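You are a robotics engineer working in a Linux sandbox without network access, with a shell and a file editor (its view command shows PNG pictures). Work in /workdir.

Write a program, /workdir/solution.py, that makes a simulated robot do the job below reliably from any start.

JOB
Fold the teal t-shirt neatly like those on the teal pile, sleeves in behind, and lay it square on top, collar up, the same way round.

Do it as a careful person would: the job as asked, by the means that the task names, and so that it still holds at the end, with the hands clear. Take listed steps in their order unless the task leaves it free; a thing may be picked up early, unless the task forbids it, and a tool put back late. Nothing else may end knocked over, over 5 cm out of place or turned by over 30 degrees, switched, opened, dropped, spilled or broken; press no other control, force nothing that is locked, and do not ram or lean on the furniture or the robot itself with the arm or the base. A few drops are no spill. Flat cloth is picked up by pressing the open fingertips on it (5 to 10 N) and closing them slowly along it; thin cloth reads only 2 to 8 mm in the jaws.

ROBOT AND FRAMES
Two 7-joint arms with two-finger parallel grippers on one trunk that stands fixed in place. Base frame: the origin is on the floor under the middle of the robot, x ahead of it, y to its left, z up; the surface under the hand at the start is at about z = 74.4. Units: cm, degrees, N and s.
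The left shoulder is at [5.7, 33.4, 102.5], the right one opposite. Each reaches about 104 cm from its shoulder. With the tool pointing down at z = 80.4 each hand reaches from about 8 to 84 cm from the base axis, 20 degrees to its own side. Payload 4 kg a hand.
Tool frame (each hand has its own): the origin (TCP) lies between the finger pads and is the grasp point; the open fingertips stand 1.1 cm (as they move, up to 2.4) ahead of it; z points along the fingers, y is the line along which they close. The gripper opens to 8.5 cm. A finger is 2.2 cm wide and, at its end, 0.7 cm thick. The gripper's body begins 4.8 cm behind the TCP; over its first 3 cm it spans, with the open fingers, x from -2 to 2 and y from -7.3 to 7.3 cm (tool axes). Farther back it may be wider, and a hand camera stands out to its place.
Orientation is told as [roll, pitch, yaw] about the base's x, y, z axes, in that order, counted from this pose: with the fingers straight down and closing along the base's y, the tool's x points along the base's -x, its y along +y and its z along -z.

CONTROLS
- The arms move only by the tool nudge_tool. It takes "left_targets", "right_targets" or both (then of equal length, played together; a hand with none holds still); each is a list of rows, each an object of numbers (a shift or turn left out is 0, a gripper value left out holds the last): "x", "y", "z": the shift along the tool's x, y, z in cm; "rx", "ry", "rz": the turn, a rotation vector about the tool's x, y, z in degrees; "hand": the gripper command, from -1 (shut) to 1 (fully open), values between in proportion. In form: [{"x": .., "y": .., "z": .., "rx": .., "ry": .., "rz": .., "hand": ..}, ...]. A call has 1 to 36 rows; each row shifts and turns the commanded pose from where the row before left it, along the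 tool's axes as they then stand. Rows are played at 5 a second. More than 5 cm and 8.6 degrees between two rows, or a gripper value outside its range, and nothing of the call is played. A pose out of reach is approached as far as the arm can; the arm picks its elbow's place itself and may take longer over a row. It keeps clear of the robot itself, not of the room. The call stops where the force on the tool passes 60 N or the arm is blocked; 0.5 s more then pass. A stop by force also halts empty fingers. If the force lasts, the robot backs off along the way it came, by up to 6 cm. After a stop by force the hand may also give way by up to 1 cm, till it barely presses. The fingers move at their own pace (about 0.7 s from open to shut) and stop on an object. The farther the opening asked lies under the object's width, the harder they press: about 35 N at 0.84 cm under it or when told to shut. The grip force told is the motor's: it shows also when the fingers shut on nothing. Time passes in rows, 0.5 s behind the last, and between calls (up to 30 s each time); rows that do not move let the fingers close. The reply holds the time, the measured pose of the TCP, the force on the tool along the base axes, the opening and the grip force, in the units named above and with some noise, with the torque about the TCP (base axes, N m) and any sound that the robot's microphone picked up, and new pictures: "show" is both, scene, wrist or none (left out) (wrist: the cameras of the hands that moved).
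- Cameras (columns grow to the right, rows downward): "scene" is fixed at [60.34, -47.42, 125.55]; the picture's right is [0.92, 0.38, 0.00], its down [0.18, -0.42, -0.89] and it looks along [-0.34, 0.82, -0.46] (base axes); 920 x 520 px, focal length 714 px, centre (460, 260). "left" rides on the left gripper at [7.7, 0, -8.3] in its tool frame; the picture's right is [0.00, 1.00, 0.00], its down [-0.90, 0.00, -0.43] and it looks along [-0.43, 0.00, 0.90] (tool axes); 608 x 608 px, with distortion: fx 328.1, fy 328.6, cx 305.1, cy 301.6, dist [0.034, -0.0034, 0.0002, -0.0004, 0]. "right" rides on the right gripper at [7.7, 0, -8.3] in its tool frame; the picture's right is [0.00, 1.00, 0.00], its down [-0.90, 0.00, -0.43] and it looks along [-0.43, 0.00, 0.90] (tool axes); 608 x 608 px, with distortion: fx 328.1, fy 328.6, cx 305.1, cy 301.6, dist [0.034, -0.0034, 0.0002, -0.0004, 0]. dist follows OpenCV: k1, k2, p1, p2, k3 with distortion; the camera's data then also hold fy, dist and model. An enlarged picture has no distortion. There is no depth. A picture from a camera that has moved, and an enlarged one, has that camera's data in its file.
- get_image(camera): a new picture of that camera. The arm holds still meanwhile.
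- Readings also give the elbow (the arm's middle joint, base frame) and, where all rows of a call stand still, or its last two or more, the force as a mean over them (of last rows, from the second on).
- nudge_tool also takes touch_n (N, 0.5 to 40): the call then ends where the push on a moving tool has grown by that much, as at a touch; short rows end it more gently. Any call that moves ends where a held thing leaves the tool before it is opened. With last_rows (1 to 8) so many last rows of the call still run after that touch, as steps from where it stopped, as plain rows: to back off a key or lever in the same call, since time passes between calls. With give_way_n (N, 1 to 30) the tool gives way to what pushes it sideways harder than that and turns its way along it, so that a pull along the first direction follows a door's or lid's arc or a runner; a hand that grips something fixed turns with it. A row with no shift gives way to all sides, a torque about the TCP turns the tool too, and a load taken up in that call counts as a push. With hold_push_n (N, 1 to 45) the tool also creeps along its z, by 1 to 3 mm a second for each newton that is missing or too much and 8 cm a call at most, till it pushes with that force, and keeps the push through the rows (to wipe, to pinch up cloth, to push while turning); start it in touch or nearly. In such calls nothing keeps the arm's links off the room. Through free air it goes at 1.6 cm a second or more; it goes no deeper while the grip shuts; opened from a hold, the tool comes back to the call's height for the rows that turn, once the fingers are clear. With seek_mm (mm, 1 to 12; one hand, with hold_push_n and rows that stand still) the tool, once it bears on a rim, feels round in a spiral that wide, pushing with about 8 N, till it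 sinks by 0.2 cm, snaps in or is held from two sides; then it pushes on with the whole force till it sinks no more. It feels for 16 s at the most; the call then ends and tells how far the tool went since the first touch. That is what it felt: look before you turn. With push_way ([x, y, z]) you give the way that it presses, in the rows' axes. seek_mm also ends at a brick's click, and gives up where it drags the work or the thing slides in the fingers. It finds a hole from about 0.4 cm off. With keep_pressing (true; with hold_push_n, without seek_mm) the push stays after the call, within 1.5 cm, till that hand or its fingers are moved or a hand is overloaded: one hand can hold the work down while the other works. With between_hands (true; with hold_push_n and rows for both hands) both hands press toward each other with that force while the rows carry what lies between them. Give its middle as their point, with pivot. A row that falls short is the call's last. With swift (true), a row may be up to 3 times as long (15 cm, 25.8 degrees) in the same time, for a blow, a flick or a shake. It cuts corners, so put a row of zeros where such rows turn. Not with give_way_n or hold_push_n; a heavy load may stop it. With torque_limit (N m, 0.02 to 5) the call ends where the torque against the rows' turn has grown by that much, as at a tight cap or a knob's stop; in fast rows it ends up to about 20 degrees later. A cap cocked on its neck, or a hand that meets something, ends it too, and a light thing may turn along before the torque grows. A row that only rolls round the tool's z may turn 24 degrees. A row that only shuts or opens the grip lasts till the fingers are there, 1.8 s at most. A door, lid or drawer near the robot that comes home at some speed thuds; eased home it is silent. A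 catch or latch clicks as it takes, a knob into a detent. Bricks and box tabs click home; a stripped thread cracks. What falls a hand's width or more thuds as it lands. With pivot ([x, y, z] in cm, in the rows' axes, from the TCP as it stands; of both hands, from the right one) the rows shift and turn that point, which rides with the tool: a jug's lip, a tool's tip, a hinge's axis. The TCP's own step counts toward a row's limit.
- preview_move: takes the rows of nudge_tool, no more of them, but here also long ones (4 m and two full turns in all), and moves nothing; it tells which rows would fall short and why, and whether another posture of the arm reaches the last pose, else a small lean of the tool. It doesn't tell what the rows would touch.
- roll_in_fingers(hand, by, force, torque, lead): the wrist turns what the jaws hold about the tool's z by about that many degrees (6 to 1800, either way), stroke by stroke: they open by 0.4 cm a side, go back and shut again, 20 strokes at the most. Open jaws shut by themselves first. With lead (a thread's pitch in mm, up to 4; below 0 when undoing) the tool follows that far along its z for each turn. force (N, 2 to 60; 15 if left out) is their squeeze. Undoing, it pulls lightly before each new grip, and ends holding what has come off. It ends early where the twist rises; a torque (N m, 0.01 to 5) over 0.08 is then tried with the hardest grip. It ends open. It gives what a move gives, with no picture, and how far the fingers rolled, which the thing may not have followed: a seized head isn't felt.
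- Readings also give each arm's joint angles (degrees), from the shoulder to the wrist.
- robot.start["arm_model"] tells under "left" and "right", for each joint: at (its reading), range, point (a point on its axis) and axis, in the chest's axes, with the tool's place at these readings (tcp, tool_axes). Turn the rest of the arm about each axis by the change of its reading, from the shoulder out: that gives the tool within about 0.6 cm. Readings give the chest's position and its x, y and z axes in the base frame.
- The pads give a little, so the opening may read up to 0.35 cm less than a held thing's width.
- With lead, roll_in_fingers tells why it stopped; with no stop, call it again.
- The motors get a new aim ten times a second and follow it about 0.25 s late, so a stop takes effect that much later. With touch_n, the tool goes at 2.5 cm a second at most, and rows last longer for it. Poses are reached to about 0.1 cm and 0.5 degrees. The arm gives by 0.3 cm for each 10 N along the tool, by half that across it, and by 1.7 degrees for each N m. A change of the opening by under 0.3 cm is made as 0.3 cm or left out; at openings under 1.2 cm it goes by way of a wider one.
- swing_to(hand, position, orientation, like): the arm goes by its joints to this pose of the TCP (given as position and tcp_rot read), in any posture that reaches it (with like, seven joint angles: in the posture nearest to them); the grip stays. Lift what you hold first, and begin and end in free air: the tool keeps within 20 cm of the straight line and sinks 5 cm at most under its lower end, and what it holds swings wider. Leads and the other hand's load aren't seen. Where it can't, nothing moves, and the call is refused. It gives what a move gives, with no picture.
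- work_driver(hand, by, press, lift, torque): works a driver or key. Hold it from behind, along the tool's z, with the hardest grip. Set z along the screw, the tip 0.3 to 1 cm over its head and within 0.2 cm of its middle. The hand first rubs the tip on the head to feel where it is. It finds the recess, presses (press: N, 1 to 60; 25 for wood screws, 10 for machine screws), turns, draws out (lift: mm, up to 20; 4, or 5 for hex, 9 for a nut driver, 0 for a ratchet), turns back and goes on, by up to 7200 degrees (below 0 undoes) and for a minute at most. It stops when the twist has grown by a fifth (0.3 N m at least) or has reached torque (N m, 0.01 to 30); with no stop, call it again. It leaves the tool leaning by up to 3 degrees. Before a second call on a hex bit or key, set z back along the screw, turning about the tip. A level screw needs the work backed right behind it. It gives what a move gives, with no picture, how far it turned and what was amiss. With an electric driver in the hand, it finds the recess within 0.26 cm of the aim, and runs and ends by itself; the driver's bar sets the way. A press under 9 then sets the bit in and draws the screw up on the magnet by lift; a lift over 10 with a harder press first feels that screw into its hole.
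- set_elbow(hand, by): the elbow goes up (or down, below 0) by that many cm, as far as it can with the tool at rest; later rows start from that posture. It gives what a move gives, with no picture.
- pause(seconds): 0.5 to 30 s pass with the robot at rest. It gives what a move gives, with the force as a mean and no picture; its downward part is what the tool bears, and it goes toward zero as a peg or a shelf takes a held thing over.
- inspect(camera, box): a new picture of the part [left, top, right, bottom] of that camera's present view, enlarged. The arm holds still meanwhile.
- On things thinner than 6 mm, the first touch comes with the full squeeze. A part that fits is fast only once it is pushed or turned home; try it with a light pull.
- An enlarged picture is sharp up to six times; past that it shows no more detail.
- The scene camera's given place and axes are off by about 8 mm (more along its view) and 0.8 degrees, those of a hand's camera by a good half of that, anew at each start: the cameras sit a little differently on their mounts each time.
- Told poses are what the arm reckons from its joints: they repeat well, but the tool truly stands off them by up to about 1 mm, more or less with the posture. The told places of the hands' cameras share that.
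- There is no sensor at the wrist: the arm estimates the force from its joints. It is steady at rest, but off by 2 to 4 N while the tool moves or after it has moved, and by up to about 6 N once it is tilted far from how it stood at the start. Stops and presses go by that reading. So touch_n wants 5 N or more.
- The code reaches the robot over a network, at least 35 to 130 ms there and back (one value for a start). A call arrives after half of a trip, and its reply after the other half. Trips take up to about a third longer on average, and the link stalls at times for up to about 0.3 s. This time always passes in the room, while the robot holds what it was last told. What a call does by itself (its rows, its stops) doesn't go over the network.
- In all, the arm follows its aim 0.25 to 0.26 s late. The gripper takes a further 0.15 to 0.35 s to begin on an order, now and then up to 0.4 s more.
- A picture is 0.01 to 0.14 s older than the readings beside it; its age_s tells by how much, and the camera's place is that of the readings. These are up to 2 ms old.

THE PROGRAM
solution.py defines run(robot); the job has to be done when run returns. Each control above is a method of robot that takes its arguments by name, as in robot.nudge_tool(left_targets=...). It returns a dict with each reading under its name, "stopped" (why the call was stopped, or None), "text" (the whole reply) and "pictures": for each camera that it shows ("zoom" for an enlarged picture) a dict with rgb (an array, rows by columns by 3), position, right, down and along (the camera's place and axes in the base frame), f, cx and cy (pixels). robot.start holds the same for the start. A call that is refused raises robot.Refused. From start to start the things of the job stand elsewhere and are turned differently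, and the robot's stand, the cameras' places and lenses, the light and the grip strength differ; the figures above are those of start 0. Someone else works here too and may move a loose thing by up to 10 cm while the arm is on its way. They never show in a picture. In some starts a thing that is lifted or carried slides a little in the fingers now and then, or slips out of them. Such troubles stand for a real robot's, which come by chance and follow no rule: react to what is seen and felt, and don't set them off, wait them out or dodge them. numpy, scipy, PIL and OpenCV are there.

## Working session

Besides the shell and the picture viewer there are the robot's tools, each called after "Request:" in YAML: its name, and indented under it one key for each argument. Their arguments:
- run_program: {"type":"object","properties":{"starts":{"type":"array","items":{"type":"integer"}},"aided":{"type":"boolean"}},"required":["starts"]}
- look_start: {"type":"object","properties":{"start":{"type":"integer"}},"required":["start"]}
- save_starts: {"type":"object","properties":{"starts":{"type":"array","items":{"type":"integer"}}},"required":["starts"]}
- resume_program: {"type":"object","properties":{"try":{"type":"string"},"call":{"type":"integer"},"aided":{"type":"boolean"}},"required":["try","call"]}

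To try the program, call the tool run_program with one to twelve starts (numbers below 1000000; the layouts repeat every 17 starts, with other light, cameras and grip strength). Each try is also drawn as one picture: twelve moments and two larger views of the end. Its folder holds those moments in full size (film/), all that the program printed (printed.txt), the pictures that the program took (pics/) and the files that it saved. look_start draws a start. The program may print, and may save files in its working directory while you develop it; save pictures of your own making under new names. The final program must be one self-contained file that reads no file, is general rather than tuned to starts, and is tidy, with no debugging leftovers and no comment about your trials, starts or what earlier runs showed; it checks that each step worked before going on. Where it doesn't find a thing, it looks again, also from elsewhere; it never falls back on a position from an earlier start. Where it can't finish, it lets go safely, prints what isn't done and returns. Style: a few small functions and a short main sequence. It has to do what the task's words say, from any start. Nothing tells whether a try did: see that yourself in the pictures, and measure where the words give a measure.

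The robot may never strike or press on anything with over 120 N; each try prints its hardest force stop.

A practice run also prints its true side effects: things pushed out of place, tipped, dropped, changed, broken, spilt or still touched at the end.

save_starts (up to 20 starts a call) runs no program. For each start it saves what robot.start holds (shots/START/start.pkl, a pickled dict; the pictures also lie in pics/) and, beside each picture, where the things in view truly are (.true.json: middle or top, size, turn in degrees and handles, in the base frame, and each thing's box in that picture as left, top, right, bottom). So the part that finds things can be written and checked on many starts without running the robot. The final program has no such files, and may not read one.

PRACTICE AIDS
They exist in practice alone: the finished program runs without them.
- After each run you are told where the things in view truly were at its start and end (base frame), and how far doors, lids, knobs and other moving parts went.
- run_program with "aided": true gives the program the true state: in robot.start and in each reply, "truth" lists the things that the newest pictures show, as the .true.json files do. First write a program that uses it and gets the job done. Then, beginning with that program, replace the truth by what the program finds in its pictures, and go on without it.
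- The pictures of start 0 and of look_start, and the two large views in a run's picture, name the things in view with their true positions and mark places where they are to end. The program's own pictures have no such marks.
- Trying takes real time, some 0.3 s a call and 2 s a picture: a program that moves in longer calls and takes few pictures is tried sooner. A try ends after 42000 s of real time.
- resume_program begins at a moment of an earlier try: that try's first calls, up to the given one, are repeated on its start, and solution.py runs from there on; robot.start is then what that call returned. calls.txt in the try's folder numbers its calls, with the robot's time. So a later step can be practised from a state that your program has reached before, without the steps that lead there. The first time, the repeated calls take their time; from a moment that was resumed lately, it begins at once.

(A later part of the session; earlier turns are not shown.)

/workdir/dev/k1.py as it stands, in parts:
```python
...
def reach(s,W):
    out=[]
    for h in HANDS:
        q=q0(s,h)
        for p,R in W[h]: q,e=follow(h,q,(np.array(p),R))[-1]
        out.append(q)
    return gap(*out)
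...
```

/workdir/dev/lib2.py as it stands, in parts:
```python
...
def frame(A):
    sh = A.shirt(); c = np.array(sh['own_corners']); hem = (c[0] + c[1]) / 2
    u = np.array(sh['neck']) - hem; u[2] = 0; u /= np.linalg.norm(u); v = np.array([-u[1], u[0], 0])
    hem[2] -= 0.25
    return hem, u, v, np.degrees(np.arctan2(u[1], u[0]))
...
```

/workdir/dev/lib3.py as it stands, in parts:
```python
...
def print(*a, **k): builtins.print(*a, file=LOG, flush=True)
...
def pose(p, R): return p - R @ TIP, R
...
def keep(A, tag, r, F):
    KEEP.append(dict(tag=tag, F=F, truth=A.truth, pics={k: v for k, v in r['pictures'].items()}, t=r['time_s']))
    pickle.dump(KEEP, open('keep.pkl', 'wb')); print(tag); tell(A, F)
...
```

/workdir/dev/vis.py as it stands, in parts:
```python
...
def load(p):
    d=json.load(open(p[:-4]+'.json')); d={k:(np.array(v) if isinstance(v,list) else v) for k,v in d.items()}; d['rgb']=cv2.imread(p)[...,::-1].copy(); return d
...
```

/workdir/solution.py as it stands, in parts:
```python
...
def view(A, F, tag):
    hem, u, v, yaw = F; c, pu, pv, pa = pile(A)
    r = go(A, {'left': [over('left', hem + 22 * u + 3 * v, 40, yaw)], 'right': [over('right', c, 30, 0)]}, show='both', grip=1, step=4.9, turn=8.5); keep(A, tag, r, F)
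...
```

```bash
cd /workdir; cat > dev/main.py <<'E'
"""Folds the flat teal t-shirt like those on the teal pile and lays it on top of them.

Both sides go under the body, each with its sleeve. The strip is then lifted across its middle, so
that it hangs doubled, and is laid on the pile collar first. Lengths are in cm, angles in degrees.
"""
import cv2
import numpy as np
from scipy import ndimage
from scipy.optimize import least_squares
from scipy.spatial.transform import Rotation

HANDS = ('left', 'right')
SIDE = {'left': 1, 'right': -1}
UP = np.array([0., 0., 1.])
POSTURE = [-40, 55, -90, 85, 55, 95, 133]   # joint angles with the elbow out and the wrist free to turn
CAMERA = np.array([7.7, 0., -8.3])          # the hand camera in the tool's frame
CAMERA_TILT = 25.5                          # between its view and the fingers
FINGERTIP = 2.4                             # how far the shut fingers end ahead of the TCP
ROUGH_TABLE = 74.4
CELL = 0.125                                # grain of the views from above

# Views of a logo that fix a camera's mount: (yaw, lean, distance, how far the aim lies outward).
CALIBRATION_VIEWS = [(0, -32, 30, 0), (0, -26, 30, 12), (90, 30, 30, 0), (90, 0, 32, 14), (90, 0, 36, 0)]

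# Ways of the two pinches of a side fold: ((outward, up) at the shoulder, (outward, up) at the hem).
FIRST_LIFT = [((-3, 4), (-3, 4)), ((-14, 16.5), (-11, 13))]
SECOND_LIFT = [((-1, 5), (-1, 5)), ((-4, 11), (-3, 9)), ((-8, 15), (-6, 11)), ((-14, 15.3), (-10, 11.5))]
TUCK = [((-3.5, 6), (-3.5, 6)), ((1.5, 1.8), (1.5, 1.8)), ((3, .6), (3, .6))]


class Trouble(Exception):
    """A step did not work."""


def check(condition, complaint):
    if not condition:
        raise Trouble(complaint)


# ---------------------------------------------------------------- geometry

def turn(axis, angle):
    return Rotation.from_euler(axis, angle, degrees=True).as_matrix()


def attitude(yaw, pitch=0., roll=0.):
    """The tool's axes for an orientation as the robot tells it."""
    return turn('xyz', [roll, pitch, yaw]) @ np.diag([-1., 1., -1.])


def viewpoint(hand, target, distance, yaw=90., lean=0., heading=0.):
    """The pose in which a hand's camera looks at the target; straight down if it has no lean."""
    yaw = heading + SIDE[hand] * yaw
    axes = attitude(yaw, CAMERA_TILT + lean)
    return target - distance * attitude(yaw, lean)[:, 2] - axes @ CAMERA, axes


def in_reach(hand, pose):
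    wrist = pose[0] - 31 * pose[1][:, 2]
    return np.linalg.norm(wrist - [6, 33 * SIDE[hand], 102.5]) < 70


class Frame:
    """A place with a heading. On a garment u runs toward the collar, v to the left and z up."""

    def __init__(self, origin, yaw):
        self.origin, self.yaw = np.array(origin, float), yaw

    def at(self, u, v, z=0.):
        return self.origin + turn('z', self.yaw) @ [u, v, z]

    def fingertips(self, place, axes):
        """The pose that puts the fingertips' lowest edge at a place; place and axes are in this frame."""
        axes = turn('z', self.yaw) @ axes
        return self.at(*place) - axes @ [-1.1 * np.sign(round(axes[2, 0], 2)), 0, FINGERTIP], axes


# ---------------------------------------------------------------- seeing

def remounted(picture, mount):
    """The picture with its camera shifted along and turned about its own axes."""
    axes = np.column_stack([picture[name] for name in ('right', 'down', 'along')])
    right, down, along = (axes @ turn('xyz', mount[3:])).T
    return dict(picture, position=picture['position'] + axes @ mount[:3], right=right, down=down, along=along)


def project(picture, places):
    """The pixels at which places show."""
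    offset = places - picture['position']
    depth = np.maximum(offset @ picture['along'], .01)
    x, y = offset @ picture['right'] / depth, offset @ picture['down'] / depth
    k1, k2 = picture.get('dist', (0, 0))[:2]
    square = np.minimum(x * x + y * y, 3)
    bulge = 1 + k1 * square + k2 * square ** 2
    return np.stack([picture['f'] * x * bulge + picture['cx'],
                     picture.get('fy', picture['f']) * y * bulge + picture['cy']], -1)


def from_above(picture, centre, reach):
    """The level plane about a place: its cells' places, and which show cloth, orange print and pale print."""
    steps = np.arange(-reach, reach, CELL)
    places = centre + np.stack(np.broadcast_arrays(steps[:, None], steps, 0.), -1)
    pixels = project(picture, places).astype(np.float32)
    rgb = cv2.remap(cv2.GaussianBlur(picture['rgb'], (3, 3), 0), pixels, None, cv2.INTER_LINEAR)
    red, green, blue = np.moveaxis(rgb.astype(float), -1, 0)
    teal = ndimage.binary_opening(green - red > .14 * (green + red + 10))
    cloth = ndimage.binary_fill_holes(teal)
    orange = cloth & ~teal & (red - blue > .3 * (red + blue + 10))
    return places, cloth, orange, cloth & ~teal & ~orange


def find_logos(picture, centre, reach):
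    """Frames at the orange logos on teal cloth, nearest first, heading away from the lettering."""
    places, _, orange, pale = from_above(picture, centre, reach)
    groups, count = ndimage.label(ndimage.maximum_filter(orange, int(1.5 / CELL)))
    logos = []
    for group in range(1, count + 1):
        cells = places[orange & (groups == group)]
        lettering = places[pale] - cells.mean(0)
        lettering = lettering[np.linalg.norm(lettering, axis=1) < 11]
        if 5 < len(cells) * CELL ** 2 < 16 and len(lettering) > 2 * len(cells):
            x, y, _ = -lettering.mean(0)
            logos.append(Frame(cells.mean(0), np.degrees(np.arctan2(y, x))))
    return sorted(logos, key=lambda logo: np.linalg.norm(logo.origin - centre))


def square_heading(shape, yaw):
    """The heading near the given one to which the straight parts of a shape's outline are square."""
    outlines = cv2.findContours(shape.astype(np.uint8), cv2.RETR_EXTERNAL, cv2.CHAIN_APPROX_NONE)[0]
    outline = max(outlines, key=len)[:, 0]
    chords = np.roll(outline, int(4 / CELL), 0) - outline
    for width in (20, 12, 12):
        skew = (np.degrees(np.arctan2(chords[:, 0], chords[:, 1])) - yaw + 45) % 90 - 45
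        yaw += np.average(skew, weights=np.exp(-(skew / width) ** 4) + 1e-9)
    return yaw


class Garment(Frame):
    """A flat or folded shirt as seen from above, with its frame at the logo."""

    def __init__(self, picture, logo):
        places, cloth, _, _ = from_above(picture, logo.origin, 36)
        pieces = ndimage.label(cloth)[0]
        shape = pieces == pieces[len(pieces) // 2, len(pieces) // 2]
        super().__init__(logo.origin, square_heading(shape, logo.yaw))
        self.print_skew = logo.yaw - self.yaw
        self.u, self.v, _ = ((places[shape] - self.origin) @ turn('z', self.yaw)).T
        self.bottom, self.top = np.percentile(self.u[abs(self.v) < 6], [.05, 99.98])
        self.length = self.top - self.bottom

    def edge(self, side, share):
        """How far out the left (1) or right (-1) edge lies, at a share of the length from the bottom."""
        return (side * self.v[abs(self.u - self.bottom - share * self.length) < 1]).max(initial=0)

    def breadth(self, side):
        """How far out an edge lies along most of the length."""
        return np.median([self.edge(side, share) for share in np.linspace(.15, .8, 9)])


def calibrate(pictures, logo):
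    """A camera's mount and a logo's place, from pictures of the logo taken from several sides."""
    sightings = [(picture, project(picture, found.origin))
                 for picture in pictures for found in find_logos(picture, logo, 20)[:1]]
    check(len(sightings) >= len(pictures) - 1, 'the logo went out of sight')

    def misses(unknown):
        errors = [project(remounted(picture, unknown[3:]), unknown[:3]) - pixel for picture, pixel in sightings]
        return np.concatenate(errors + [unknown[3:]])

    fit = least_squares(misses, np.concatenate([logo, np.zeros(6)]))
    check(abs(fit.fun).max() < 3, 'the views of the logo disagree')
    return fit.x[3:], fit.x[:3]
E
cat > dev/t1.py <<'E'
import sys,glob,pickle,time; sys.path.insert(0,'dev')
from main import *
np.set_printoptions(precision=1,suppress=True,linewidth=200)
out={k:[] for k in ('flat','one','two','pile','hover')}
for d in sorted(glob.glob('runs/00[89]*')+glob.glob('runs/01[01]*')):
    try: K={k['tag']:k for k in pickle.load(open(d+'/keep.pkl','rb'))}
    except Exception: continue
    for tag in ('flat','one','two'):
        if tag not in K: continue
        k=K[tag]; hem,u,v,yaw=k['F']; p=k['pics']['left']; L=find_logos(p,hem+28*u+UP*(.6 if tag=='flat' else 1.2),20)
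        if not L: print(d,tag,'none'); continue
        g=Garment(p,L[0]); _,_,o,pale=from_above(p,L[0].origin,14)
        out[tag].append([g.yaw-yaw,L[0].yaw-yaw,g.bottom,g.top,g.breadth(1),g.breadth(-1),g.v.max(),g.v.min(),o.sum()*CELL**2,pale.sum()*CELL**2,(g.origin-hem)@u,(g.origin-hem)@v])
    k=K['flat']; ts=[t for t in k['truth'] if t['name'].startswith('folded')]; t=max(ts,key=lambda t:t['centre'][2]); c=np.array(t['centre']); c[2]=t['foot_top_z'][1]-.3; a=t['yaw']+90
    p=k['pics']['right']; L=find_logos(p,c,20)
    if not L: print(d,'pile none'); continue
    g=Garment(p,L[0]); _,_,o,pale=from_above(p,L[0].origin,14); m=(g.at((g.top+g.bottom)/2,(g.breadth(1)-g.breadth(-1))/2)-c)@turn('z',a)
    out['pile'].append([g.yaw-a,L[0].yaw-a,g.bottom,g.top,g.breadth(1),g.breadth(-1),g.v.max(),g.v.min(),o.sum()*CELL**2,pale.sum()*CELL**2,*m[:2]])
    if 'hover' in K and d[5:8] in('010','011'):
        p=K['hover']['pics']['right']; H=find_logos(p,c,20)
        if not H: print(d,'hover none'); continue
        out['hover'].append([H[0].yaw-L[0].yaw,*(H[0].origin-L[0].origin)[:2],len(H)])
np.set_printoptions(precision=2)
for k,v in out.items():
    v=np.array(v); print(k,len(v)); [print('  ',n,f(v,0)) for n,f in (('mean',np.mean),('sd',np.std),('min',np.min),('max',np.max))]
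E
time python3 dev/t1.py
```

```text
runs/010_start39 hover none
runs/010_start40 hover none
runs/010_start41 hover none
runs/010_start42 hover none
runs/010_start44 hover none
runs/010_start46 hover none
runs/010_start51 hover none
runs/010_start55 hover none
runs/010_start62 hover none
flat 47
   mean [ -0.15  -1.27 -28.03  11.15  14.76  14.78  23.39 -23.36   6.52  43.17  28.32  -0.07]
   sd [0.35 0.47 0.37 0.16 0.2  0.2  0.31 0.32 0.43 2.19 0.39 0.36]
   min [ -0.88  -2.27 -28.89  10.7   14.25  14.13  22.52 -24.1    5.66  37.42  27.62  -0.88]
   max [  0.59  -0.49 -26.94  11.46  15.23  15.33  24.05 -22.36   7.64  47.77  29.41   0.66]
one 47
   mean [ -0.27  -1.75 -27.96  10.81   7.32  14.39   7.47 -22.66   6.21  41.03  28.36   3.69]
   sd [0.76 0.95 0.43 0.16 0.34 0.24 0.34 0.31 0.41 2.15 0.43 0.74]
   min [ -2.42  -3.91 -28.96  10.37   6.65  13.73   6.8  -23.48   5.3   35.95  27.38   1.66]
   max [  1.32   0.48 -26.75  11.17   7.95  15.     8.08 -21.75   7.27  45.45  29.76   4.79]
two 47
   mean [  0.04  -0.92 -27.91  10.42   7.99   7.88   8.48  -8.15   6.38  41.49  28.46   0.04]
   sd [0.76 1.43 0.42 0.2  0.69 0.38 0.68 0.43 0.44 2.21 0.41 0.69]
   min [ -1.98  -5.24 -28.84  10.     6.22   7.13   6.87  -9.65   5.5   36.25  27.64  -2.18]
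   max [  1.47   3.12 -26.74  10.93   9.52   8.88  10.19  -7.41   7.36  46.95  29.94   1.41]
pile 47
   mean [ 0.16  0.13 -7.95 10.42  8.24  8.2   8.55 -8.28  6.05 41.54 -0.   -0.18]
   sd [0.5  1.   0.21 0.16 0.12 0.13 0.13 0.14 0.54 3.08 0.28 0.3 ]
   min [-1.57 -3.16 -8.47 10.17  8.03  7.99  8.31 -8.73  5.02 37.34 -0.59 -0.79]
   max [ 1.06  1.32 -7.52 10.82  8.59  8.65  8.9  -8.02  7.23 49.06  0.52  0.49]
hover 15
   mean [ 2.59 -0.14 -0.04  1.  ]
   sd [20.11  0.18  0.12  0.  ]
   min [-13.46  -0.53  -0.25   1.  ]
   max [76.18  0.15  0.18  1.  ]
real	0m9.671s
user	0m7.494s
sys	0m1.531s
```

```bash
cd /workdir; python3 - <<'E'
import sys,glob,pickle,cv2,numpy as np
ims=[]
for d in ['010_start39','010_start42','010_start44','010_start55','011_start68','011_start73','011_start81','011_start82']:
    K={k['tag']:k for k in pickle.load(open('runs/'+d+'/keep.pkl','rb'))}
    im=np.vstack([cv2.resize(K['hover']['pics'][h]['rgb'],(230,230),interpolation=cv2.INTER_AREA) for h in ('right','left')]); cv2.putText(im,d,(2,12),0,.45,(255,255,0)); ims.append(im)
cv2.imwrite('pics/m.png',np.hstack(ims)[...,::-1])
E
python3 - <<'E'
import json,glob
for s in range(17):
    T=[]
    for f in glob.glob(f'/workdir/shots/{s}/pics/*.true.json'): T+=json.load(open(f))['things']
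    p=max([t for t in T if t['name'].startswith('folded')],key=lambda t:t['centre'][2]); sh=[t for t in T if t['name']=='teal t-shirt'][0]
    print(s,p['centre'],p['yaw']+90,sh['centre'],sh['neck'],set(t['name'] for t in T)-{'teal t-shirt','folded teal t-shirt'})
E
```

```text
0 [52.4, -32.5, 79.5] -13.0 [52.0, 16.7, 74.7] [70.0, 17.0, 74.6] set()
1 [49.8, -38.8, 78.5] 7.0 [50.8, 3.5, 73.6] [68.8, 3.6, 73.6] set()
2 [39.8, -28.4, 78.6] 16.0 [51.3, 14.0, 73.7] [69.2, 16.5, 73.7] set()
3 [38.7, -40.7, 78.7] -6.0 [52.8, 5.6, 73.9] [70.8, 5.2, 73.8] set()
4 [44.8, -51.5, 79.1] -26.0 [51.9, -9.6, 74.3] [69.9, -8.7, 74.2] set()
5 [46.4, -42.4, 79.9] 21.0 [52.2, 3.7, 75.0] [70.0, 6.6, 74.9] set()
6 [44.8, -43.7, 78.8] 6.0 [53.7, 4.9, 74.0] [71.5, 2.0, 73.9] set()
7 [43.4, -35.9, 79.7] -37.0 [51.3, 8.4, 74.8] [69.3, 8.1, 74.8] set()
8 [59.0, -36.4, 79.6] 8.0 [51.9, 2.6, 74.8] [68.8, 8.8, 74.7] set()
9 [49.1, -27.7, 78.1] 22.0 [50.6, 12.6, 73.2] [68.6, 13.0, 73.2] set()
10 [54.7, -44.6, 79.1] 6.0 [54.5, -9.5, 74.3] [72.0, -5.2, 74.2] set()
11 [36.8, -37.5, 79.5] 2.0 [45.2, -3.7, 74.7] [63.2, -3.6, 74.6] set()
12 [47.8, -29.9, 79.7] 33.0 [49.3, 14.5, 74.9] [67.3, 13.3, 74.8] set()
13 [48.1, -23.4, 78.3] -21.0 [50.8, 16.8, 73.5] [68.0, 22.2, 73.4] set()
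14 [37.8, -47.2, 78.3] 10.0 [55.9, -9.3, 73.4] [73.9, -10.5, 73.4] set()
15 [42.2, -28.0, 79.4] -13.0 [49.5, 11.9, 74.5] [67.3, 9.2, 74.5] set()
16 [44.2, -49.6, 78.6] 20.0 [53.3, -6.3, 73.7] [70.6, -1.1, 73.7] set()
```

View /workdir/pics/m.png

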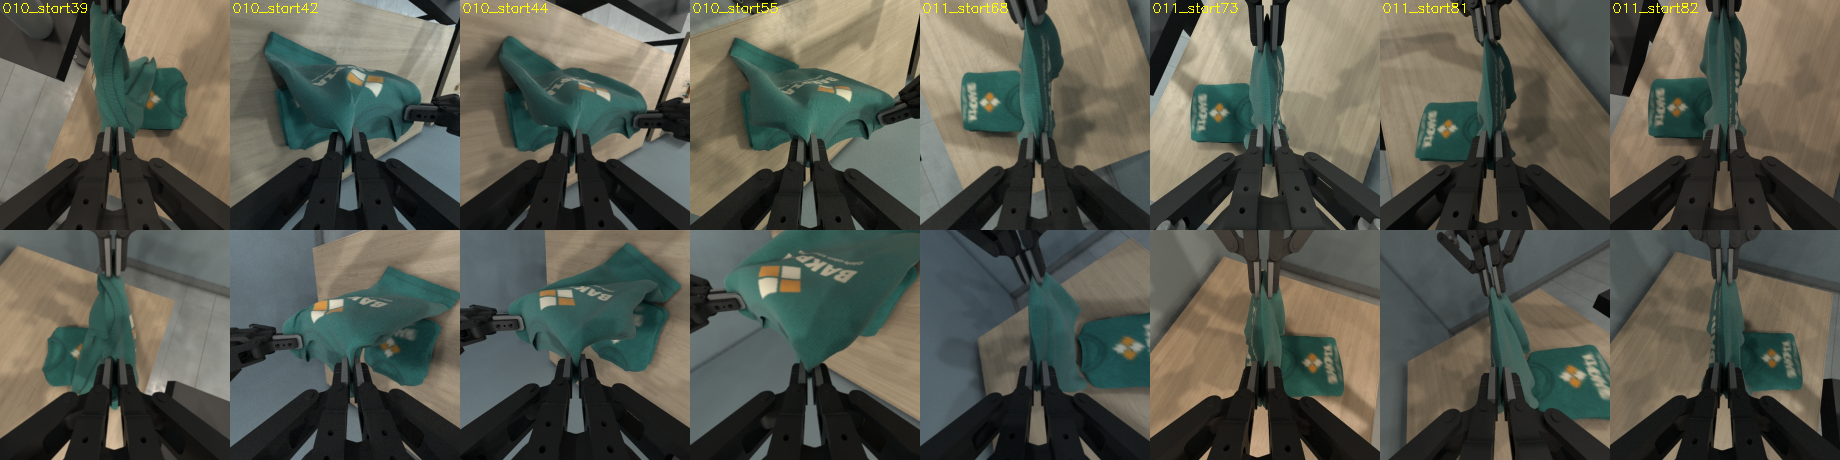

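```bash
cd /workdir; python3 - <<'E'
s=open('dev/main.py').read()
s=s.replace('''        if 5 < len(cells) * CELL ** 2 < 16 and len(lettering) > 2 * len(cells):
            x, y, _ = -lettering.mean(0)
''','''        if 4.3 < len(cells) * CELL ** 2 < 14 and len(lettering) > 2 * len(cells):
            short_axis = np.linalg.eigh(np.cov(cells[:, :2].T))[1][:, 0]
            x, y = -short_axis * np.sign(short_axis @ lettering.mean(0)[:2])
''')
s=s.replace('''        shape = pieces == pieces[len(pieces) // 2, len(pieces) // 2]
''','''        middle = len(pieces) // 2
        shape = ndimage.binary_dilation(pieces == pieces[middle, middle], iterations=2)   # with its blurred rim
''')
s+='''

# ---------------------------------------------------------------- moving

def rows_between(starts, goals, step, twist):
    """Equally many rows for each hand that take it straight from one pose to another."""
    shifts = {hand: goals[hand][0] - starts[hand][0] for hand in HANDS}
    turns = {hand: Rotation.from_matrix(starts[hand][1].T @ goals[hand][1]).as_rotvec() for hand in HANDS}
    count = 1 + int(max(max(np.linalg.norm(shifts[hand]) / step, np.linalg.norm(turns[hand]) / np.radians(twist))
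                        for hand in HANDS))

    def row(hand, index):
        axes = starts[hand][1] @ Rotation.from_rotvec(turns[hand] * index / count).as_matrix()
        values = np.concatenate([shifts[hand] @ axes, np.degrees(turns[hand])]) / count
        return dict(zip(('x', 'y', 'z', 'rx', 'ry', 'rz'), values.tolist()))

    return [{hand: row(hand, index) for hand in HANDS} for index in range(count)]


def jaws(width):
    return {'hand': float(width) / 8.5 * 2 - 1}


class Arms:
    """Both arms, moved together. A pose is (place, axes); a station has a pose for each hand."""

    def __init__(self, robot):
        self.robot, self.reading = robot, robot.start
        self.mount = {hand: np.zeros(6) for hand in HANDS}
        self.pinched_at = None

    def station(self, back=0., up=0.):
        """Where the hands are, drawn back along the fingers and raised by so much."""
        axes = {hand: attitude(*self.reading[hand + '_tcp_rot'][::-1]) for hand in HANDS}
        return {hand: (self.reading[hand + '_position'] - back * axes[hand][:, 2] + up * UP, axes[hand])
                for hand in HANDS}

    def play(self, rows, **options):
        for first in range(0, len(rows), 36):
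            targets = {hand + '_targets': [row[hand] for row in rows[first:first + 36]] for hand in HANDS}
            self.reading = self.robot.nudge_tool(**targets, **options)
            check(not self.reading['stopped'], self.reading['stopped'])

    def go(self, *stations, step=4.9, twist=8.5, width=None, within=1.):
        rows = [row for pair in zip((self.station(),) + stations, stations) for row in rows_between(*pair, step, twist)]
        grip = {} if width is None else jaws(width)
        self.play([{hand: {**row[hand], **grip} for hand in HANDS} for row in rows])
        for hand, (place, _) in self.station().items():
            check(np.linalg.norm(place - stations[-1][hand][0]) < within, f'the {hand} hand fell short')
        if self.pinched_at:
            self.check_hold()

    def check_hold(self):
        for hand in HANDS:
            check(self.reading[hand + '_width'] > .1, f'the {hand} hand holds no cloth')

    def get_ready(self):
        """Brings both arms into the working posture."""
        waiting = sorted(HANDS, key=lambda hand: abs(np.subtract(self.reading[hand + '_joint angles'], POSTURE)).max())
        for x, y, z in ((48, 28, 100), (45, 35, 108), (40, 30, 105), (52, 38, 104)):
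            for hand in list(waiting):
                with contextlib.suppress(self.robot.Refused):
                    self.reading = self.robot.swing_to(hand=hand, position=[x, y * SIDE[hand], z],
                                                       orientation=[0, 0, 0], like=POSTURE)
                    waiting.remove(hand)
        check(not waiting, 'the arms do not get into their posture')

    def look(self, hand):
        return remounted(self.robot.get_image(camera=hand)['pictures'][hand], self.mount[hand])

    def go_to_look(self, station):
        self.go(station, width=8.5, within=15)
        self.reading = self.robot.pause(seconds=.5)

    def pinch(self, width):
        """Presses the open fingertips on the cloth under them and closes them slowly along it."""
        down = -sum(axes[2] for _, axes in self.station().values())
        rows = [{}] * 5 + [jaws(gap) for gap in np.linspace(width, 0, int(width) + 1)[1:]] + [{}]
        self.pinched_at = self.station()
        self.play([dict.fromkeys(HANDS, row) for row in rows],
                  hold_push_n=7, push_way=(down / np.linalg.norm(down)).tolist())
        self.check_hold()

    def release(self, width=3.):
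        """Opens a little and draws the fingers out of the cloth."""
        self.pinched_at = None
        self.play([dict.fromkeys(HANDS, jaws(width))])
        self.go(self.station(back=5), self.station(back=9, up=5), step=2.5, within=5)

    def put_back(self):
        """Sets whatever is held down where it was taken, and lets go."""
        if self.pinched_at:
            taken, self.pinched_at = self.pinched_at, None
            height = max(1, *(self.station()[hand][0][2] - taken[hand][0][2] for hand in HANDS))
            self.go(*({hand: (place + up * UP, axes) for hand, (place, axes) in taken.items()}
                      for up in (height, .5)), step=2, within=np.inf)
            self.release()


# ---------------------------------------------------------------- the job

class Job:
    def __init__(self, robot):
        self.arms = Arms(robot)
        self.shirt = self.pile = self.shirt_hand = self.pile_hand = self.table = None

    def search(self):
        """The logos of the flat shirt and of the pile, roughly."""
        for x, left, right in ((52, 8, -38), (45, 20, -28), (58, -2, -50), (50, 38, -8)):
            aims = {'left': np.array([x, left, ROUGH_TABLE]), 'right': np.array([x, right, ROUGH_TABLE])}
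            self.arms.go_to_look({hand: viewpoint(hand, aims[hand], 42) for hand in HANDS})
            pictures = {hand: self.arms.look(hand) for hand in HANDS}
            seen = sorted((Garment(pictures[hand], logo) for hand in HANDS
                           for logo in find_logos(pictures[hand], aims[hand] + 3 * UP, 36)), key=lambda one: one.length)
            others = [one for one in seen if np.linalg.norm(one.origin - seen[-1].origin) > 20]
            if others and seen[-1].length > 1.3 * others[-1].length:
                return seen[-1].origin, others[-1].origin
        raise Trouble('no flat shirt and pile in sight')

    def find_things(self):
        """Finds the shirt and the pile, their heights, and how the hands' cameras sit."""
        self.arms.get_ready()
        shirt, pile = self.search()
        self.shirt_hand, self.pile_hand = HANDS if shirt[1] > pile[1] else HANDS[::-1]
        logos = {self.shirt_hand: shirt, self.pile_hand: pile}
        views = []
        for yaw, lean, distance, outward in CALIBRATION_VIEWS:
            self.arms.go_to_look({hand: viewpoint(hand, logos[hand] + [0, outward * SIDE[hand], 0], distance, yaw, lean)
                                  for hand in HANDS})
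            views.append({hand: self.arms.look(hand) for hand in HANDS})
        fits = {hand: calibrate([view[hand] for view in views], logos[hand]) for hand in HANDS}
        self.arms.mount = {hand: fits[hand][0] for hand in HANDS}
        self.shirt, self.pile = Frame(fits[self.shirt_hand][1], 0), Frame(fits[self.pile_hand][1], 0)
        self.table = self.shirt.origin[2] - .5

    def measure(self, hand, garment):
        """A garment as it lies now, from the camera over it; looks again from higher up if need be."""
        for rise in (0, 8):
            self.arms.go_to_look({self.shirt_hand: viewpoint(self.shirt_hand, self.shirt.at(-6, 0), 39 + rise,
                                                             heading=self.shirt.yaw),
                                  self.pile_hand: viewpoint(self.pile_hand, self.pile.origin, 30 + rise)})
            picture = self.arms.look(hand)
            for logo in find_logos(picture, garment.origin, 20):
                return Garment(picture, logo)
        raise Trouble('the print is not to be seen')

    def take(self, frame, places, axes, width):
        """Pinches the shirt at two places, after a close look that it still lies where it was measured."""
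        def above(up, aside=0):
            return {hand: frame.fingertips(places[hand] + [0, aside * SIDE[hand], up], axes[hand]) for hand in HANDS}

        self.arms.go(above(12, 10), above(6), width=width)
        logos = [logo for hand in HANDS for logo in find_logos(self.arms.look(hand), self.shirt.origin, 16)]
        if not any(np.linalg.norm(logo.origin - self.shirt.origin) < 1.5 for logo in logos):
            self.arms.go(above(14, 12))
            raise Trouble('the shirt has been moved')
        self.arms.go(above(3), above(.8), step=3)
        self.arms.pinch(width)

    def fold_side(self, side, insets, lift):
        """Lifts the shirt along the fold line till that side hangs, and draws the body back out over it."""
        shirt = self.shirt = self.measure(self.shirt_hand, self.shirt)
        frame = Frame([*shirt.origin[:2], self.table], shirt.yaw)
        far, near = HANDS if shirt.at(shirt.top - 6, 0)[1] > 0 else HANDS[::-1]
        half = (self.pile.breadth(1) + self.pile.breadth(-1)) / 2
        places = {far: np.array([shirt.bottom + .843 * shirt.length, side * (half - insets[0]), 0]),
                  near: np.array([shirt.bottom + 3, side * (half - insets[1]), 0])}
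        axes = {far: attitude(0, -10), near: attitude(0)}
        span = places[far][0] - places[near][0]

        def station(at_shoulder, at_hem):
            closer = (span - np.sqrt(span ** 2 - np.sum(np.subtract(at_shoulder, at_hem) ** 2))) / 2 - .1
            return {hand: frame.fingertips(places[hand] + [along, side * out, up], axes[hand])
                    for hand, along, (out, up) in ((far, -closer, at_shoulder), (near, closer, at_hem))}

        self.take(frame, places, axes, 3.5)
        self.arms.go(*(station(*point) for point in lift), step=2.5)
        self.arms.go(*(station(*point) for point in TUCK), step=1.5)
        self.arms.release(2.5)
        self.arms.go({hand: frame.fingertips(places[hand] + [0, 14 * SIDE[hand], 16], axes[hand]) for hand in HANDS})
        self.shirt = self.measure(self.shirt_hand, Frame(frame.at(0, 0, 1.2), frame.yaw))
        check((side * self.shirt.v).max() < half + 2, 'the side still sticks out')

    def fold_first_side(self):
        self.pile = self.measure(self.pile_hand, self.pile)
        self.fold_side(SIDE[self.shirt_hand], (1.4, .4), FIRST_LIFT)

    def fold_second_side(self):
        self.fold_side(SIDE[self.pile_hand], (.7, -.2), SECOND_LIFT)

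    def across(self, hand, splay=0., roll=0.):
        """Tool axes for a pinch that closes along the shirt, with the hands leaning apart."""
        tilt = 45 if hand == self.shirt_hand else 30
        return turn('y', -roll) @ attitude(90 * SIDE[hand], tilt + splay)

    def lift_by_middle(self):
        """Lifts the strip so that it hangs doubled. Returns half the gap between the hands."""
        shirt = self.shirt = self.measure(self.shirt_hand, self.shirt)
        left, right = shirt.edge(1, .48), shirt.edge(-1, .48)
        frame = Frame([*shirt.at(shirt.bottom + .478 * shirt.length, (left - right) / 2)[:2], self.table], shirt.yaw)
        half = (left + right) / 2 - 2.7
        self.take(frame, {hand: np.array([0, half * SIDE[hand], 0]) for hand in HANDS},
                  {hand: self.across(hand) for hand in HANDS}, 5)
        self.arms.go(*({hand: frame.fingertips((u, half * SIDE[hand], up), self.across(hand, SPLAY)) for hand in HANDS}
                       for u, up in ((1, 6), (4, 16), (4, self.pile.origin[2] - self.table + 20))), step=2.5)
        return half

    def over_pile(self, half, u, up, splay=SPLAY):
        """The station with the held fold so far from the pile's folded edge; the wrists lean back to reach."""
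        middle = (self.pile.breadth(1) - self.pile.breadth(-1)) / 2
        station = {}
        for hand in HANDS:
            for roll in range(0, 90, 5):
                station[hand] = self.pile.fingertips((self.pile.bottom + u, middle + half * SIDE[hand], up),
                                                     self.across(hand, splay, roll))
                if in_reach(hand, station[hand]):
                    break
        return station

    def hover(self, half):
        """Brings the hanging shirt over the pile's collar, and follows the pile if it has been moved."""
        for u in (21.5, 21.5, 30, 21.5, 34, 21.5):
            self.arms.go(self.over_pile(half, u, 21), step=3, twist=6, within=5)
            logos = find_logos(self.arms.look(self.pile_hand), self.pile.origin, 22)
            for logo in logos[:1]:
                yaw = logo.yaw - self.pile.print_skew
                if np.linalg.norm(logo.origin - self.pile.origin) < 1 and abs(yaw - self.pile.yaw) < 6:
                    return
                self.pile.origin, self.pile.yaw = logo.origin, yaw
        raise Trouble('the pile is not to be seen')

    def lay_on_pile(self):
        """Sets the hanging ends on the pile's collar, and lowers the fold onto the pile's folded edge."""
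        self.pile = self.measure(self.pile_hand, self.pile)
        half = self.lift_by_middle()
        self.hover(half)
        self.arms.go(*(self.over_pile(half, *point) for point in LAY_DOWN),
                     self.over_pile(half + .2, 1.85, 1.6, splay=0), step=1.5, twist=5)
        self.arms.release()

    def check_result(self):
        self.arms.go_to_look({self.pile_hand: viewpoint(self.pile_hand, self.pile.origin, 32),
                              self.shirt_hand: viewpoint(self.shirt_hand, self.shirt.at(-6, 0), 39)})
        top = self.measure(self.pile_hand, Frame(self.pile.at(0, 0, 2), self.pile.yaw))
        u, v, _ = (top.origin - self.pile.origin) @ turn('z', self.pile.yaw)
        gaps = [u + top.top - self.pile.top, u + top.bottom - self.pile.bottom,
                v + top.v.max() - self.pile.v.max(), v + top.v.min() - self.pile.v.min()]
        check(max(map(abs, gaps + [v])) < 2.5 and abs(top.yaw - self.pile.yaw) < 10, 'it does not lie square on the pile')


def attempt(step, arms, tries):
    """Does a step, letting go and beginning it anew after a trouble. Returns the last trouble, if it never works."""
    for _ in range(tries):
        try:
            return step()
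        except (Trouble, arms.robot.Refused) as error:
            trouble = str(error)
        with contextlib.suppress(Trouble, arms.robot.Refused):
            arms.put_back()
    return trouble


def run(robot):
    job = Job(robot)
    steps = [('find the shirt and the pile', job.find_things),
             ('fold the first side under', job.fold_first_side),
             ('fold the second side under', job.fold_second_side),
             ('halve the shirt and lay it on the pile', job.lay_on_pile),
             ('get it square on the pile', job.check_result)]
    for index, (_, step) in enumerate(steps):
        trouble = attempt(step, job.arms, 3)
        if trouble:
            print(f"Not done: {', '.join(name for name, _ in steps[index:])} ({trouble}).")
            return
    print('The shirt lies folded on the pile.')
'''
s=s.replace('import cv2\n','import contextlib\n\nimport cv2\n')
s=s.replace('''((3, .6), (3, .6))]
''','''((3, .6), (3, .6))]

# Way of the held fold onto the pile: (distance from the pile's folded edge, height over it).
LAY_DOWN = [(21.5, 21), (21.5, 15.5), (16.5, 15.5), (11.5, 9.2), (6.5, 4.2)]
SPLAY = 13   # the hands lean further apart by this much while they carry, which keeps the shoulders in
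''')
open('dev/main.py','w').write(s)
E
cat > dev/hook.py <<'E'


# ======== development wrapper (not part of the final program)
import pickle, sys, traceback
_run = run
class _Spy:
    def __init__(s, robot):
        s._r = robot; s.start = robot.start; s.Refused = robot.Refused; s.log = open('log.txt', 'w'); s.keep = []; s.last = robot.start
    def __getattr__(s, name):
        f = getattr(s._r, name)
        def call(**kw):
            where = '>'.join(fr.name for fr in traceback.extract_stack()[:-1] if fr.filename == __file__ and fr.name not in ('run', 'attempt', 'play', 'call'))
            try: r = f(**kw)
            except s.Refused as e: print(where, 'REFUSED', e, file=s.log, flush=True); raise
            if name == 'get_image':
                s.keep.append(dict(tag=where, pics=r['pictures'], truth=r.get('truth'), t=s.last['time_s']))
            else:
                s.last = r
                print('%-40s t=%.1f' % (where[-40:], r['time_s']), *['%s %s %s F%s w%.2f g%.0f |' % (h[0], r[h + '_position'], r[h + '_tcp_rot'], r[h + '_ft_force'], r[h + '_width'], r[h + '_gripper_force']) for h in HANDS], r['stopped'] or '', file=s.log, flush=True)
            return r
        return call
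def check(condition, complaint):
    if not condition:
        print('TROUBLE t=%.0f' % _spy.last['time_s'], complaint); print('TROUBLE', complaint, _spy.last['text'], file=_spy.log, flush=True); raise Trouble(complaint)
_measure = Job.measure
def measure(self, hand, garment):
    global _job; _job = self
    g = _measure(self, hand, garment)
    print('   SEEN', hand, g.origin.round(2), 'yaw %.1f skew %.1f u %.1f..%.1f' % (g.yaw, g.print_skew, g.bottom, g.top), 'L', np.round([g.edge(1, k) for k in (.05, .25, .48, .7, .88)], 1), 'R', np.round([g.edge(-1, k) for k in (.05, .25, .48, .7, .88)], 1), file=_spy.log, flush=True)
    _spy.keep[-1]['seen'] = dict(origin=g.origin, yaw=g.yaw, bottom=g.bottom, top=g.top, left=g.breadth(1), right=g.breadth(-1))
    return g
Job.measure = measure
def run(robot):
    global _spy, _job
    _spy = _Spy(robot); _job = None; extra = {}
    try:
        _run(_spy)
        if _job:
            p = _job.pile; A = _job.arms; extra = dict(mount=A.mount, table=_job.table, pile=(p.origin, p.yaw, p.bottom, p.top, p.breadth(1), p.breadth(-1)))
            A.go_to_look({'left': (p.at(1, 24, 1), attitude(p.yaw + 90, 70)), 'right': A.station()['right']}); A.look('left')
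    finally:
        pickle.dump(dict(keep=_spy.keep, start=robot.start.get('truth'), **extra), open('keep.pkl', 'wb'))
E
cat dev/main.py dev/hook.py > solution.py; python3 dev/t1.py | grep -v "010_"
```

```text
flat 47
   mean [ -0.11  -0.17 -28.28  11.4   15.01  15.01  23.64 -23.61   6.52  43.17  28.32  -0.07]
   sd [0.35 0.37 0.37 0.15 0.2  0.2  0.31 0.32 0.43 2.19 0.39 0.36]
   min [ -0.86  -0.93 -29.13  10.94  14.51  14.35  22.77 -24.35   5.66  37.42  27.62  -0.88]
   max [  0.63   0.53 -27.18  11.71  15.47  15.57  24.28 -22.61   7.64  47.77  29.41   0.66]
one 47
   mean [ -0.21   1.66 -28.2   11.05   7.57  14.62   7.72 -22.9    6.21  41.03  28.36   3.69]
   sd [0.75 1.5  0.43 0.16 0.35 0.24 0.33 0.31 0.41 2.15 0.43 0.74]
   min [ -2.29  -1.17 -29.2   10.61   6.88  13.97   7.04 -23.72   5.3   35.95  27.38   1.66]
   max [  1.35   4.95 -26.99  11.41   8.2   15.23   8.32 -22.01   7.27  45.45  29.76   4.79]
two 47
   mean [  0.05   0.42 -28.15  10.67   8.24   8.12   8.73  -8.4    6.38  41.49  28.46   0.04]
   sd [0.76 1.45 0.42 0.2  0.69 0.38 0.68 0.43 0.44 2.21 0.41 0.69]
   min [ -1.97  -2.16 -29.09  10.25   6.46   7.38   7.11  -9.87   5.5   36.25  27.64  -2.18]
   max [  1.46   3.53 -26.99  11.17   9.78   9.12  10.42  -7.66   7.36  46.95  29.94   1.41]
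pile 47
   mean [ 0.26 -1.51 -8.19 10.66  8.48  8.45  8.78 -8.52  6.05 41.54 -0.   -0.18]
   sd [0.43 0.39 0.21 0.16 0.13 0.13 0.14 0.14 0.54 3.08 0.27 0.3 ]
   min [-0.98 -2.44 -8.72 10.4   8.26  8.27  8.57 -8.98  5.02 37.34 -0.59 -0.79]
   max [ 1.09 -0.7  -7.77 11.07  8.84  8.9   9.15 -8.31  7.23 49.06  0.52  0.46]
hover 16
   mean [-1.97 -0.15 -0.11  1.  ]
   sd [2.28 0.18 0.31 0.  ]
   min [-4.96 -0.53 -1.24  1.  ]
   max [2.73 0.15 0.18 1.  ]
```

Request:
run_program:
  starts: [170004,170007,170008,170010,170016,170011]
  aided: true

```text
start 170004: the program ran to its end; ended at 79 s after 59 calls; force stops 0; side effects: none; picture: runs/012_start170004/film.png
truly, at the start (base frame, cm): teal t-shirt middle [51.9, -9.6, 74.0], its own corners (two of the hem, then the upper outer ends) [[30.7, 4.4, 74.0], [32.2, -25.7, 74.1], [63.2, -32.1, 74.1], [60.8, 13.9, 74.1]], the middle of its top edge [69.9, -8.7, 74.0], 100% lying open; folded teal t-shirt middle [44.7, -51.6, 78.9], turned -116.0 degrees; folded teal t-shirt middle [44.0, -52.2, 76.8], turned -114.0 degrees; folded teal t-shirt middle [44.8, -51.8, 74.8], turned -117.0 degrees
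truly, at the end (base frame, cm): teal t-shirt middle [51.9, -9.6, 74.0], its own corners (two of the hem, then the upper outer ends) [[30.7, 4.4, 74.0], [32.2, -25.7, 74.1], [63.2, -32.1, 74.1], [60.8, 13.9, 74.1]], the middle of its top edge [69.9, -8.7, 74.0], 100% lying open; folded teal t-shirt middle [44.7, -51.6, 78.9], turned -116.0 degrees; folded teal t-shirt middle [44.8, -51.8, 74.8], turned -117.0 degrees; folded teal t-shirt middle [44.0, -52.2, 76.8], turned -114.0 degrees
Not done: fold the first side under, fold the second side under, halve the shirt and lay it on the pile, get it square on the pile (the shirt has been moved).

start 170007: the program ran to its end; ended at 75 s after 59 calls; force stops 0; side effects: none; picture: runs/012_start170007/film.png
truly, at the start (base frame, cm): teal t-shirt middle [51.3, 8.4, 74.7], its own corners (two of the hem, then the upper outer ends) [[31.0, 23.7, 74.6], [30.6, -6.4, 74.7], [61.1, -14.8, 74.8], [61.7, 31.3, 74.8]], the middle of its top edge [69.3, 8.1, 74.6], 100% lying open; folded teal t-shirt middle [43.4, -35.9, 79.5], turned -127.0 degrees; folded teal t-shirt middle [42.3, -36.1, 77.5], turned -126.0 degrees; folded teal t-shirt middle [43.1, -35.8, 75.5], turned -129.0 degrees
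truly, at the end (base frame, cm): teal t-shirt middle [51.3, 8.4, 74.7], its own corners (two of the hem, then the upper outer ends) [[31.0, 23.7, 74.6], [30.6, -6.4, 74.7], [61.1, -14.8, 74.8], [61.7, 31.3, 74.8]], the middle of its top edge [69.3, 8.1, 74.6], 100% lying open; folded teal t-shirt middle [43.4, -35.9, 79.5], turned -127.0 degrees; folded teal t-shirt middle [43.1, -35.8, 75.5], turned -129.0 degrees; folded teal t-shirt middle [42.3, -36.1, 77.5], turned -126.0 degrees
Not done: fold the first side under, fold the second side under, halve the shirt and lay it on the pile, get it square on the pile (the shirt has been moved).

start 170008: the program ran to its end; ended at 80 s after 59 calls; force stops 0; side effects: none; picture: runs/012_start170008/film.png
truly, at the start (base frame, cm): teal t-shirt middle [51.9, 2.6, 74.1], its own corners (two of the hem, then the upper outer ends) [[27.5, 9.8, 74.1], [37.7, -18.5, 74.1], [69.2, -15.6, 74.2], [53.5, 27.7, 74.2]], the middle of its top edge [68.8, 8.8, 74.1], 100% lying open; folded teal t-shirt middle [59.0, -36.4, 79.0], turned -82.0 degrees; folded teal t-shirt middle [59.1, -37.1, 76.9], turned -81.0 degrees; folded teal t-shirt middle [59.6, -36.4, 74.9], turned -83.0 degrees
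truly, at the end (base frame, cm): teal t-shirt middle [51.9, 2.6, 74.1], its own corners (two of the hem, then the upper outer ends) [[27.5, 9.8, 74.1], [37.7, -18.5, 74.1], [69.2, -15.6, 74.2], [53.5, 27.7, 74.2]], the middle of its top edge [68.8, 8.8, 74.1], 100% lying open; folded teal t-shirt middle [59.0, -36.4, 79.0], turned -82.0 degrees; folded teal t-shirt middle [59.6, -36.4, 74.9], turned -83.0 degrees; folded teal t-shirt middle [59.1, -37.1, 76.9], turned -81.0 degrees
Not done: fold the first side under, fold the second side under, halve the shirt and lay it on the pile, get it square on the pile (the shirt has been moved).

start 170010: the program ran to its end; ended at 70 s after 59 calls; force stops 0; side effects: none; picture: runs/012_start170010/film.png
truly, at the start (base frame, cm): teal t-shirt middle [54.5, -9.5, 74.7], its own corners (two of the hem, then the upper outer ends) [[31.0, 0.2, 74.6], [38.2, -29.0, 74.7], [69.8, -29.4, 74.7], [58.8, 15.3, 74.7]], the middle of its top edge [72.0, -5.2, 74.6], 100% lying open; folded teal t-shirt middle [54.7, -44.6, 79.5], turned -84.0 degrees; folded teal t-shirt middle [54.7, -45.0, 77.5], turned -83.0 degrees; folded teal t-shirt middle [55.2, -44.3, 75.4], turned -86.0 degrees
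truly, at the end (base frame, cm): teal t-shirt middle [54.5, -9.5, 74.7], its own corners (two of the hem, then the upper outer ends) [[31.0, 0.2, 74.6], [38.2, -29.0, 74.7], [69.8, -29.4, 74.7], [58.8, 15.3, 74.7]], the middle of its top edge [72.0, -5.2, 74.6], 100% lying open; folded teal t-shirt middle [54.7, -44.6, 79.5], turned -84.0 degrees; folded teal t-shirt middle [55.2, -44.3, 75.4], turned -86.0 degrees; folded teal t-shirt middle [54.7, -45.0, 77.5], turned -83.0 degrees
Not done: fold the first side under, fold the second side under, halve the shirt and lay it on the pile, get it square on the pile (the shirt has been moved).

start 170016: the program ran to its end; ended at 67 s after 59 calls; force stops 0; side effects: none; picture: runs/012_start170016/film.png
truly, at the start (base frame, cm): teal t-shirt middle [53.3, -6.3, 73.5], its own corners (two of the hem, then the upper outer ends) [[29.3, 2.2, 73.4], [38.1, -26.6, 73.5], [69.7, -25.4, 73.6], [56.3, 18.7, 73.5]], the middle of its top edge [70.6, -1.1, 73.4], 100% lying open; folded teal t-shirt middle [44.2, -49.6, 78.3], turned -70.0 degrees; folded teal t-shirt middle [44.2, -50.0, 76.3], turned -69.0 degrees; folded teal t-shirt middle [44.5, -49.1, 74.3], turned -71.0 degrees
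truly, at the end (base frame, cm): teal t-shirt middle [53.3, -6.3, 73.5], its own corners (two of the hem, then the upper outer ends) [[29.3, 2.2, 73.4], [38.1, -26.6, 73.5], [69.7, -25.4, 73.6], [56.3, 18.7, 73.5]], the middle of its top edge [70.6, -1.1, 73.4], 100% lying open; folded teal t-shirt middle [44.2, -49.6, 78.3], turned -70.0 degrees; folded teal t-shirt middle [44.5, -49.1, 74.3], turned -71.0 degrees; folded teal t-shirt middle [44.2, -50.0, 76.3], turned -69.0 degrees
Not done: fold the first side under, fold the second side under, halve the shirt and lay it on the pile, get it square on the pile (the shirt has been moved).

start 170011: the program ran to its end; ended at 66 s after 59 calls; force stops 0; side effects: none; picture: runs/012_start170011/film.png
truly, at the start (base frame, cm): teal t-shirt middle [45.2, -3.7, 73.5], its own corners (two of the hem, then the upper outer ends) [[24.7, 11.3, 73.4], [24.7, -18.8, 73.5], [55.3, -26.7, 73.6], [55.2, 19.4, 73.6]], the middle of its top edge [63.2, -3.6, 73.4], 100% lying open; folded teal t-shirt middle [36.8, -37.5, 78.3], turned -88.0 degrees; folded teal t-shirt middle [36.8, -37.9, 76.3], turned -87.0 degrees; folded teal t-shirt middle [37.3, -37.3, 74.3], turned -89.0 degrees
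truly, at the end (base frame, cm): teal t-shirt middle [45.2, -3.7, 73.5], its own corners (two of the hem, then the upper outer ends) [[24.7, 11.3, 73.4], [24.7, -18.8, 73.5], [55.3, -26.7, 73.6], [55.2, 19.4, 73.6]], the middle of its top edge [63.2, -3.6, 73.4], 100% lying open; folded teal t-shirt middle [36.8, -37.5, 78.3], turned -88.0 degrees; folded teal t-shirt middle [37.3, -37.3, 74.3], turned -89.0 degrees; folded teal t-shirt middle [36.8, -37.9, 76.3], turned -87.0 degrees
Not done: fold the first side under, fold the second side under, halve the shirt and lay it on the pile, get it square on the pile (the shirt has been moved).
```

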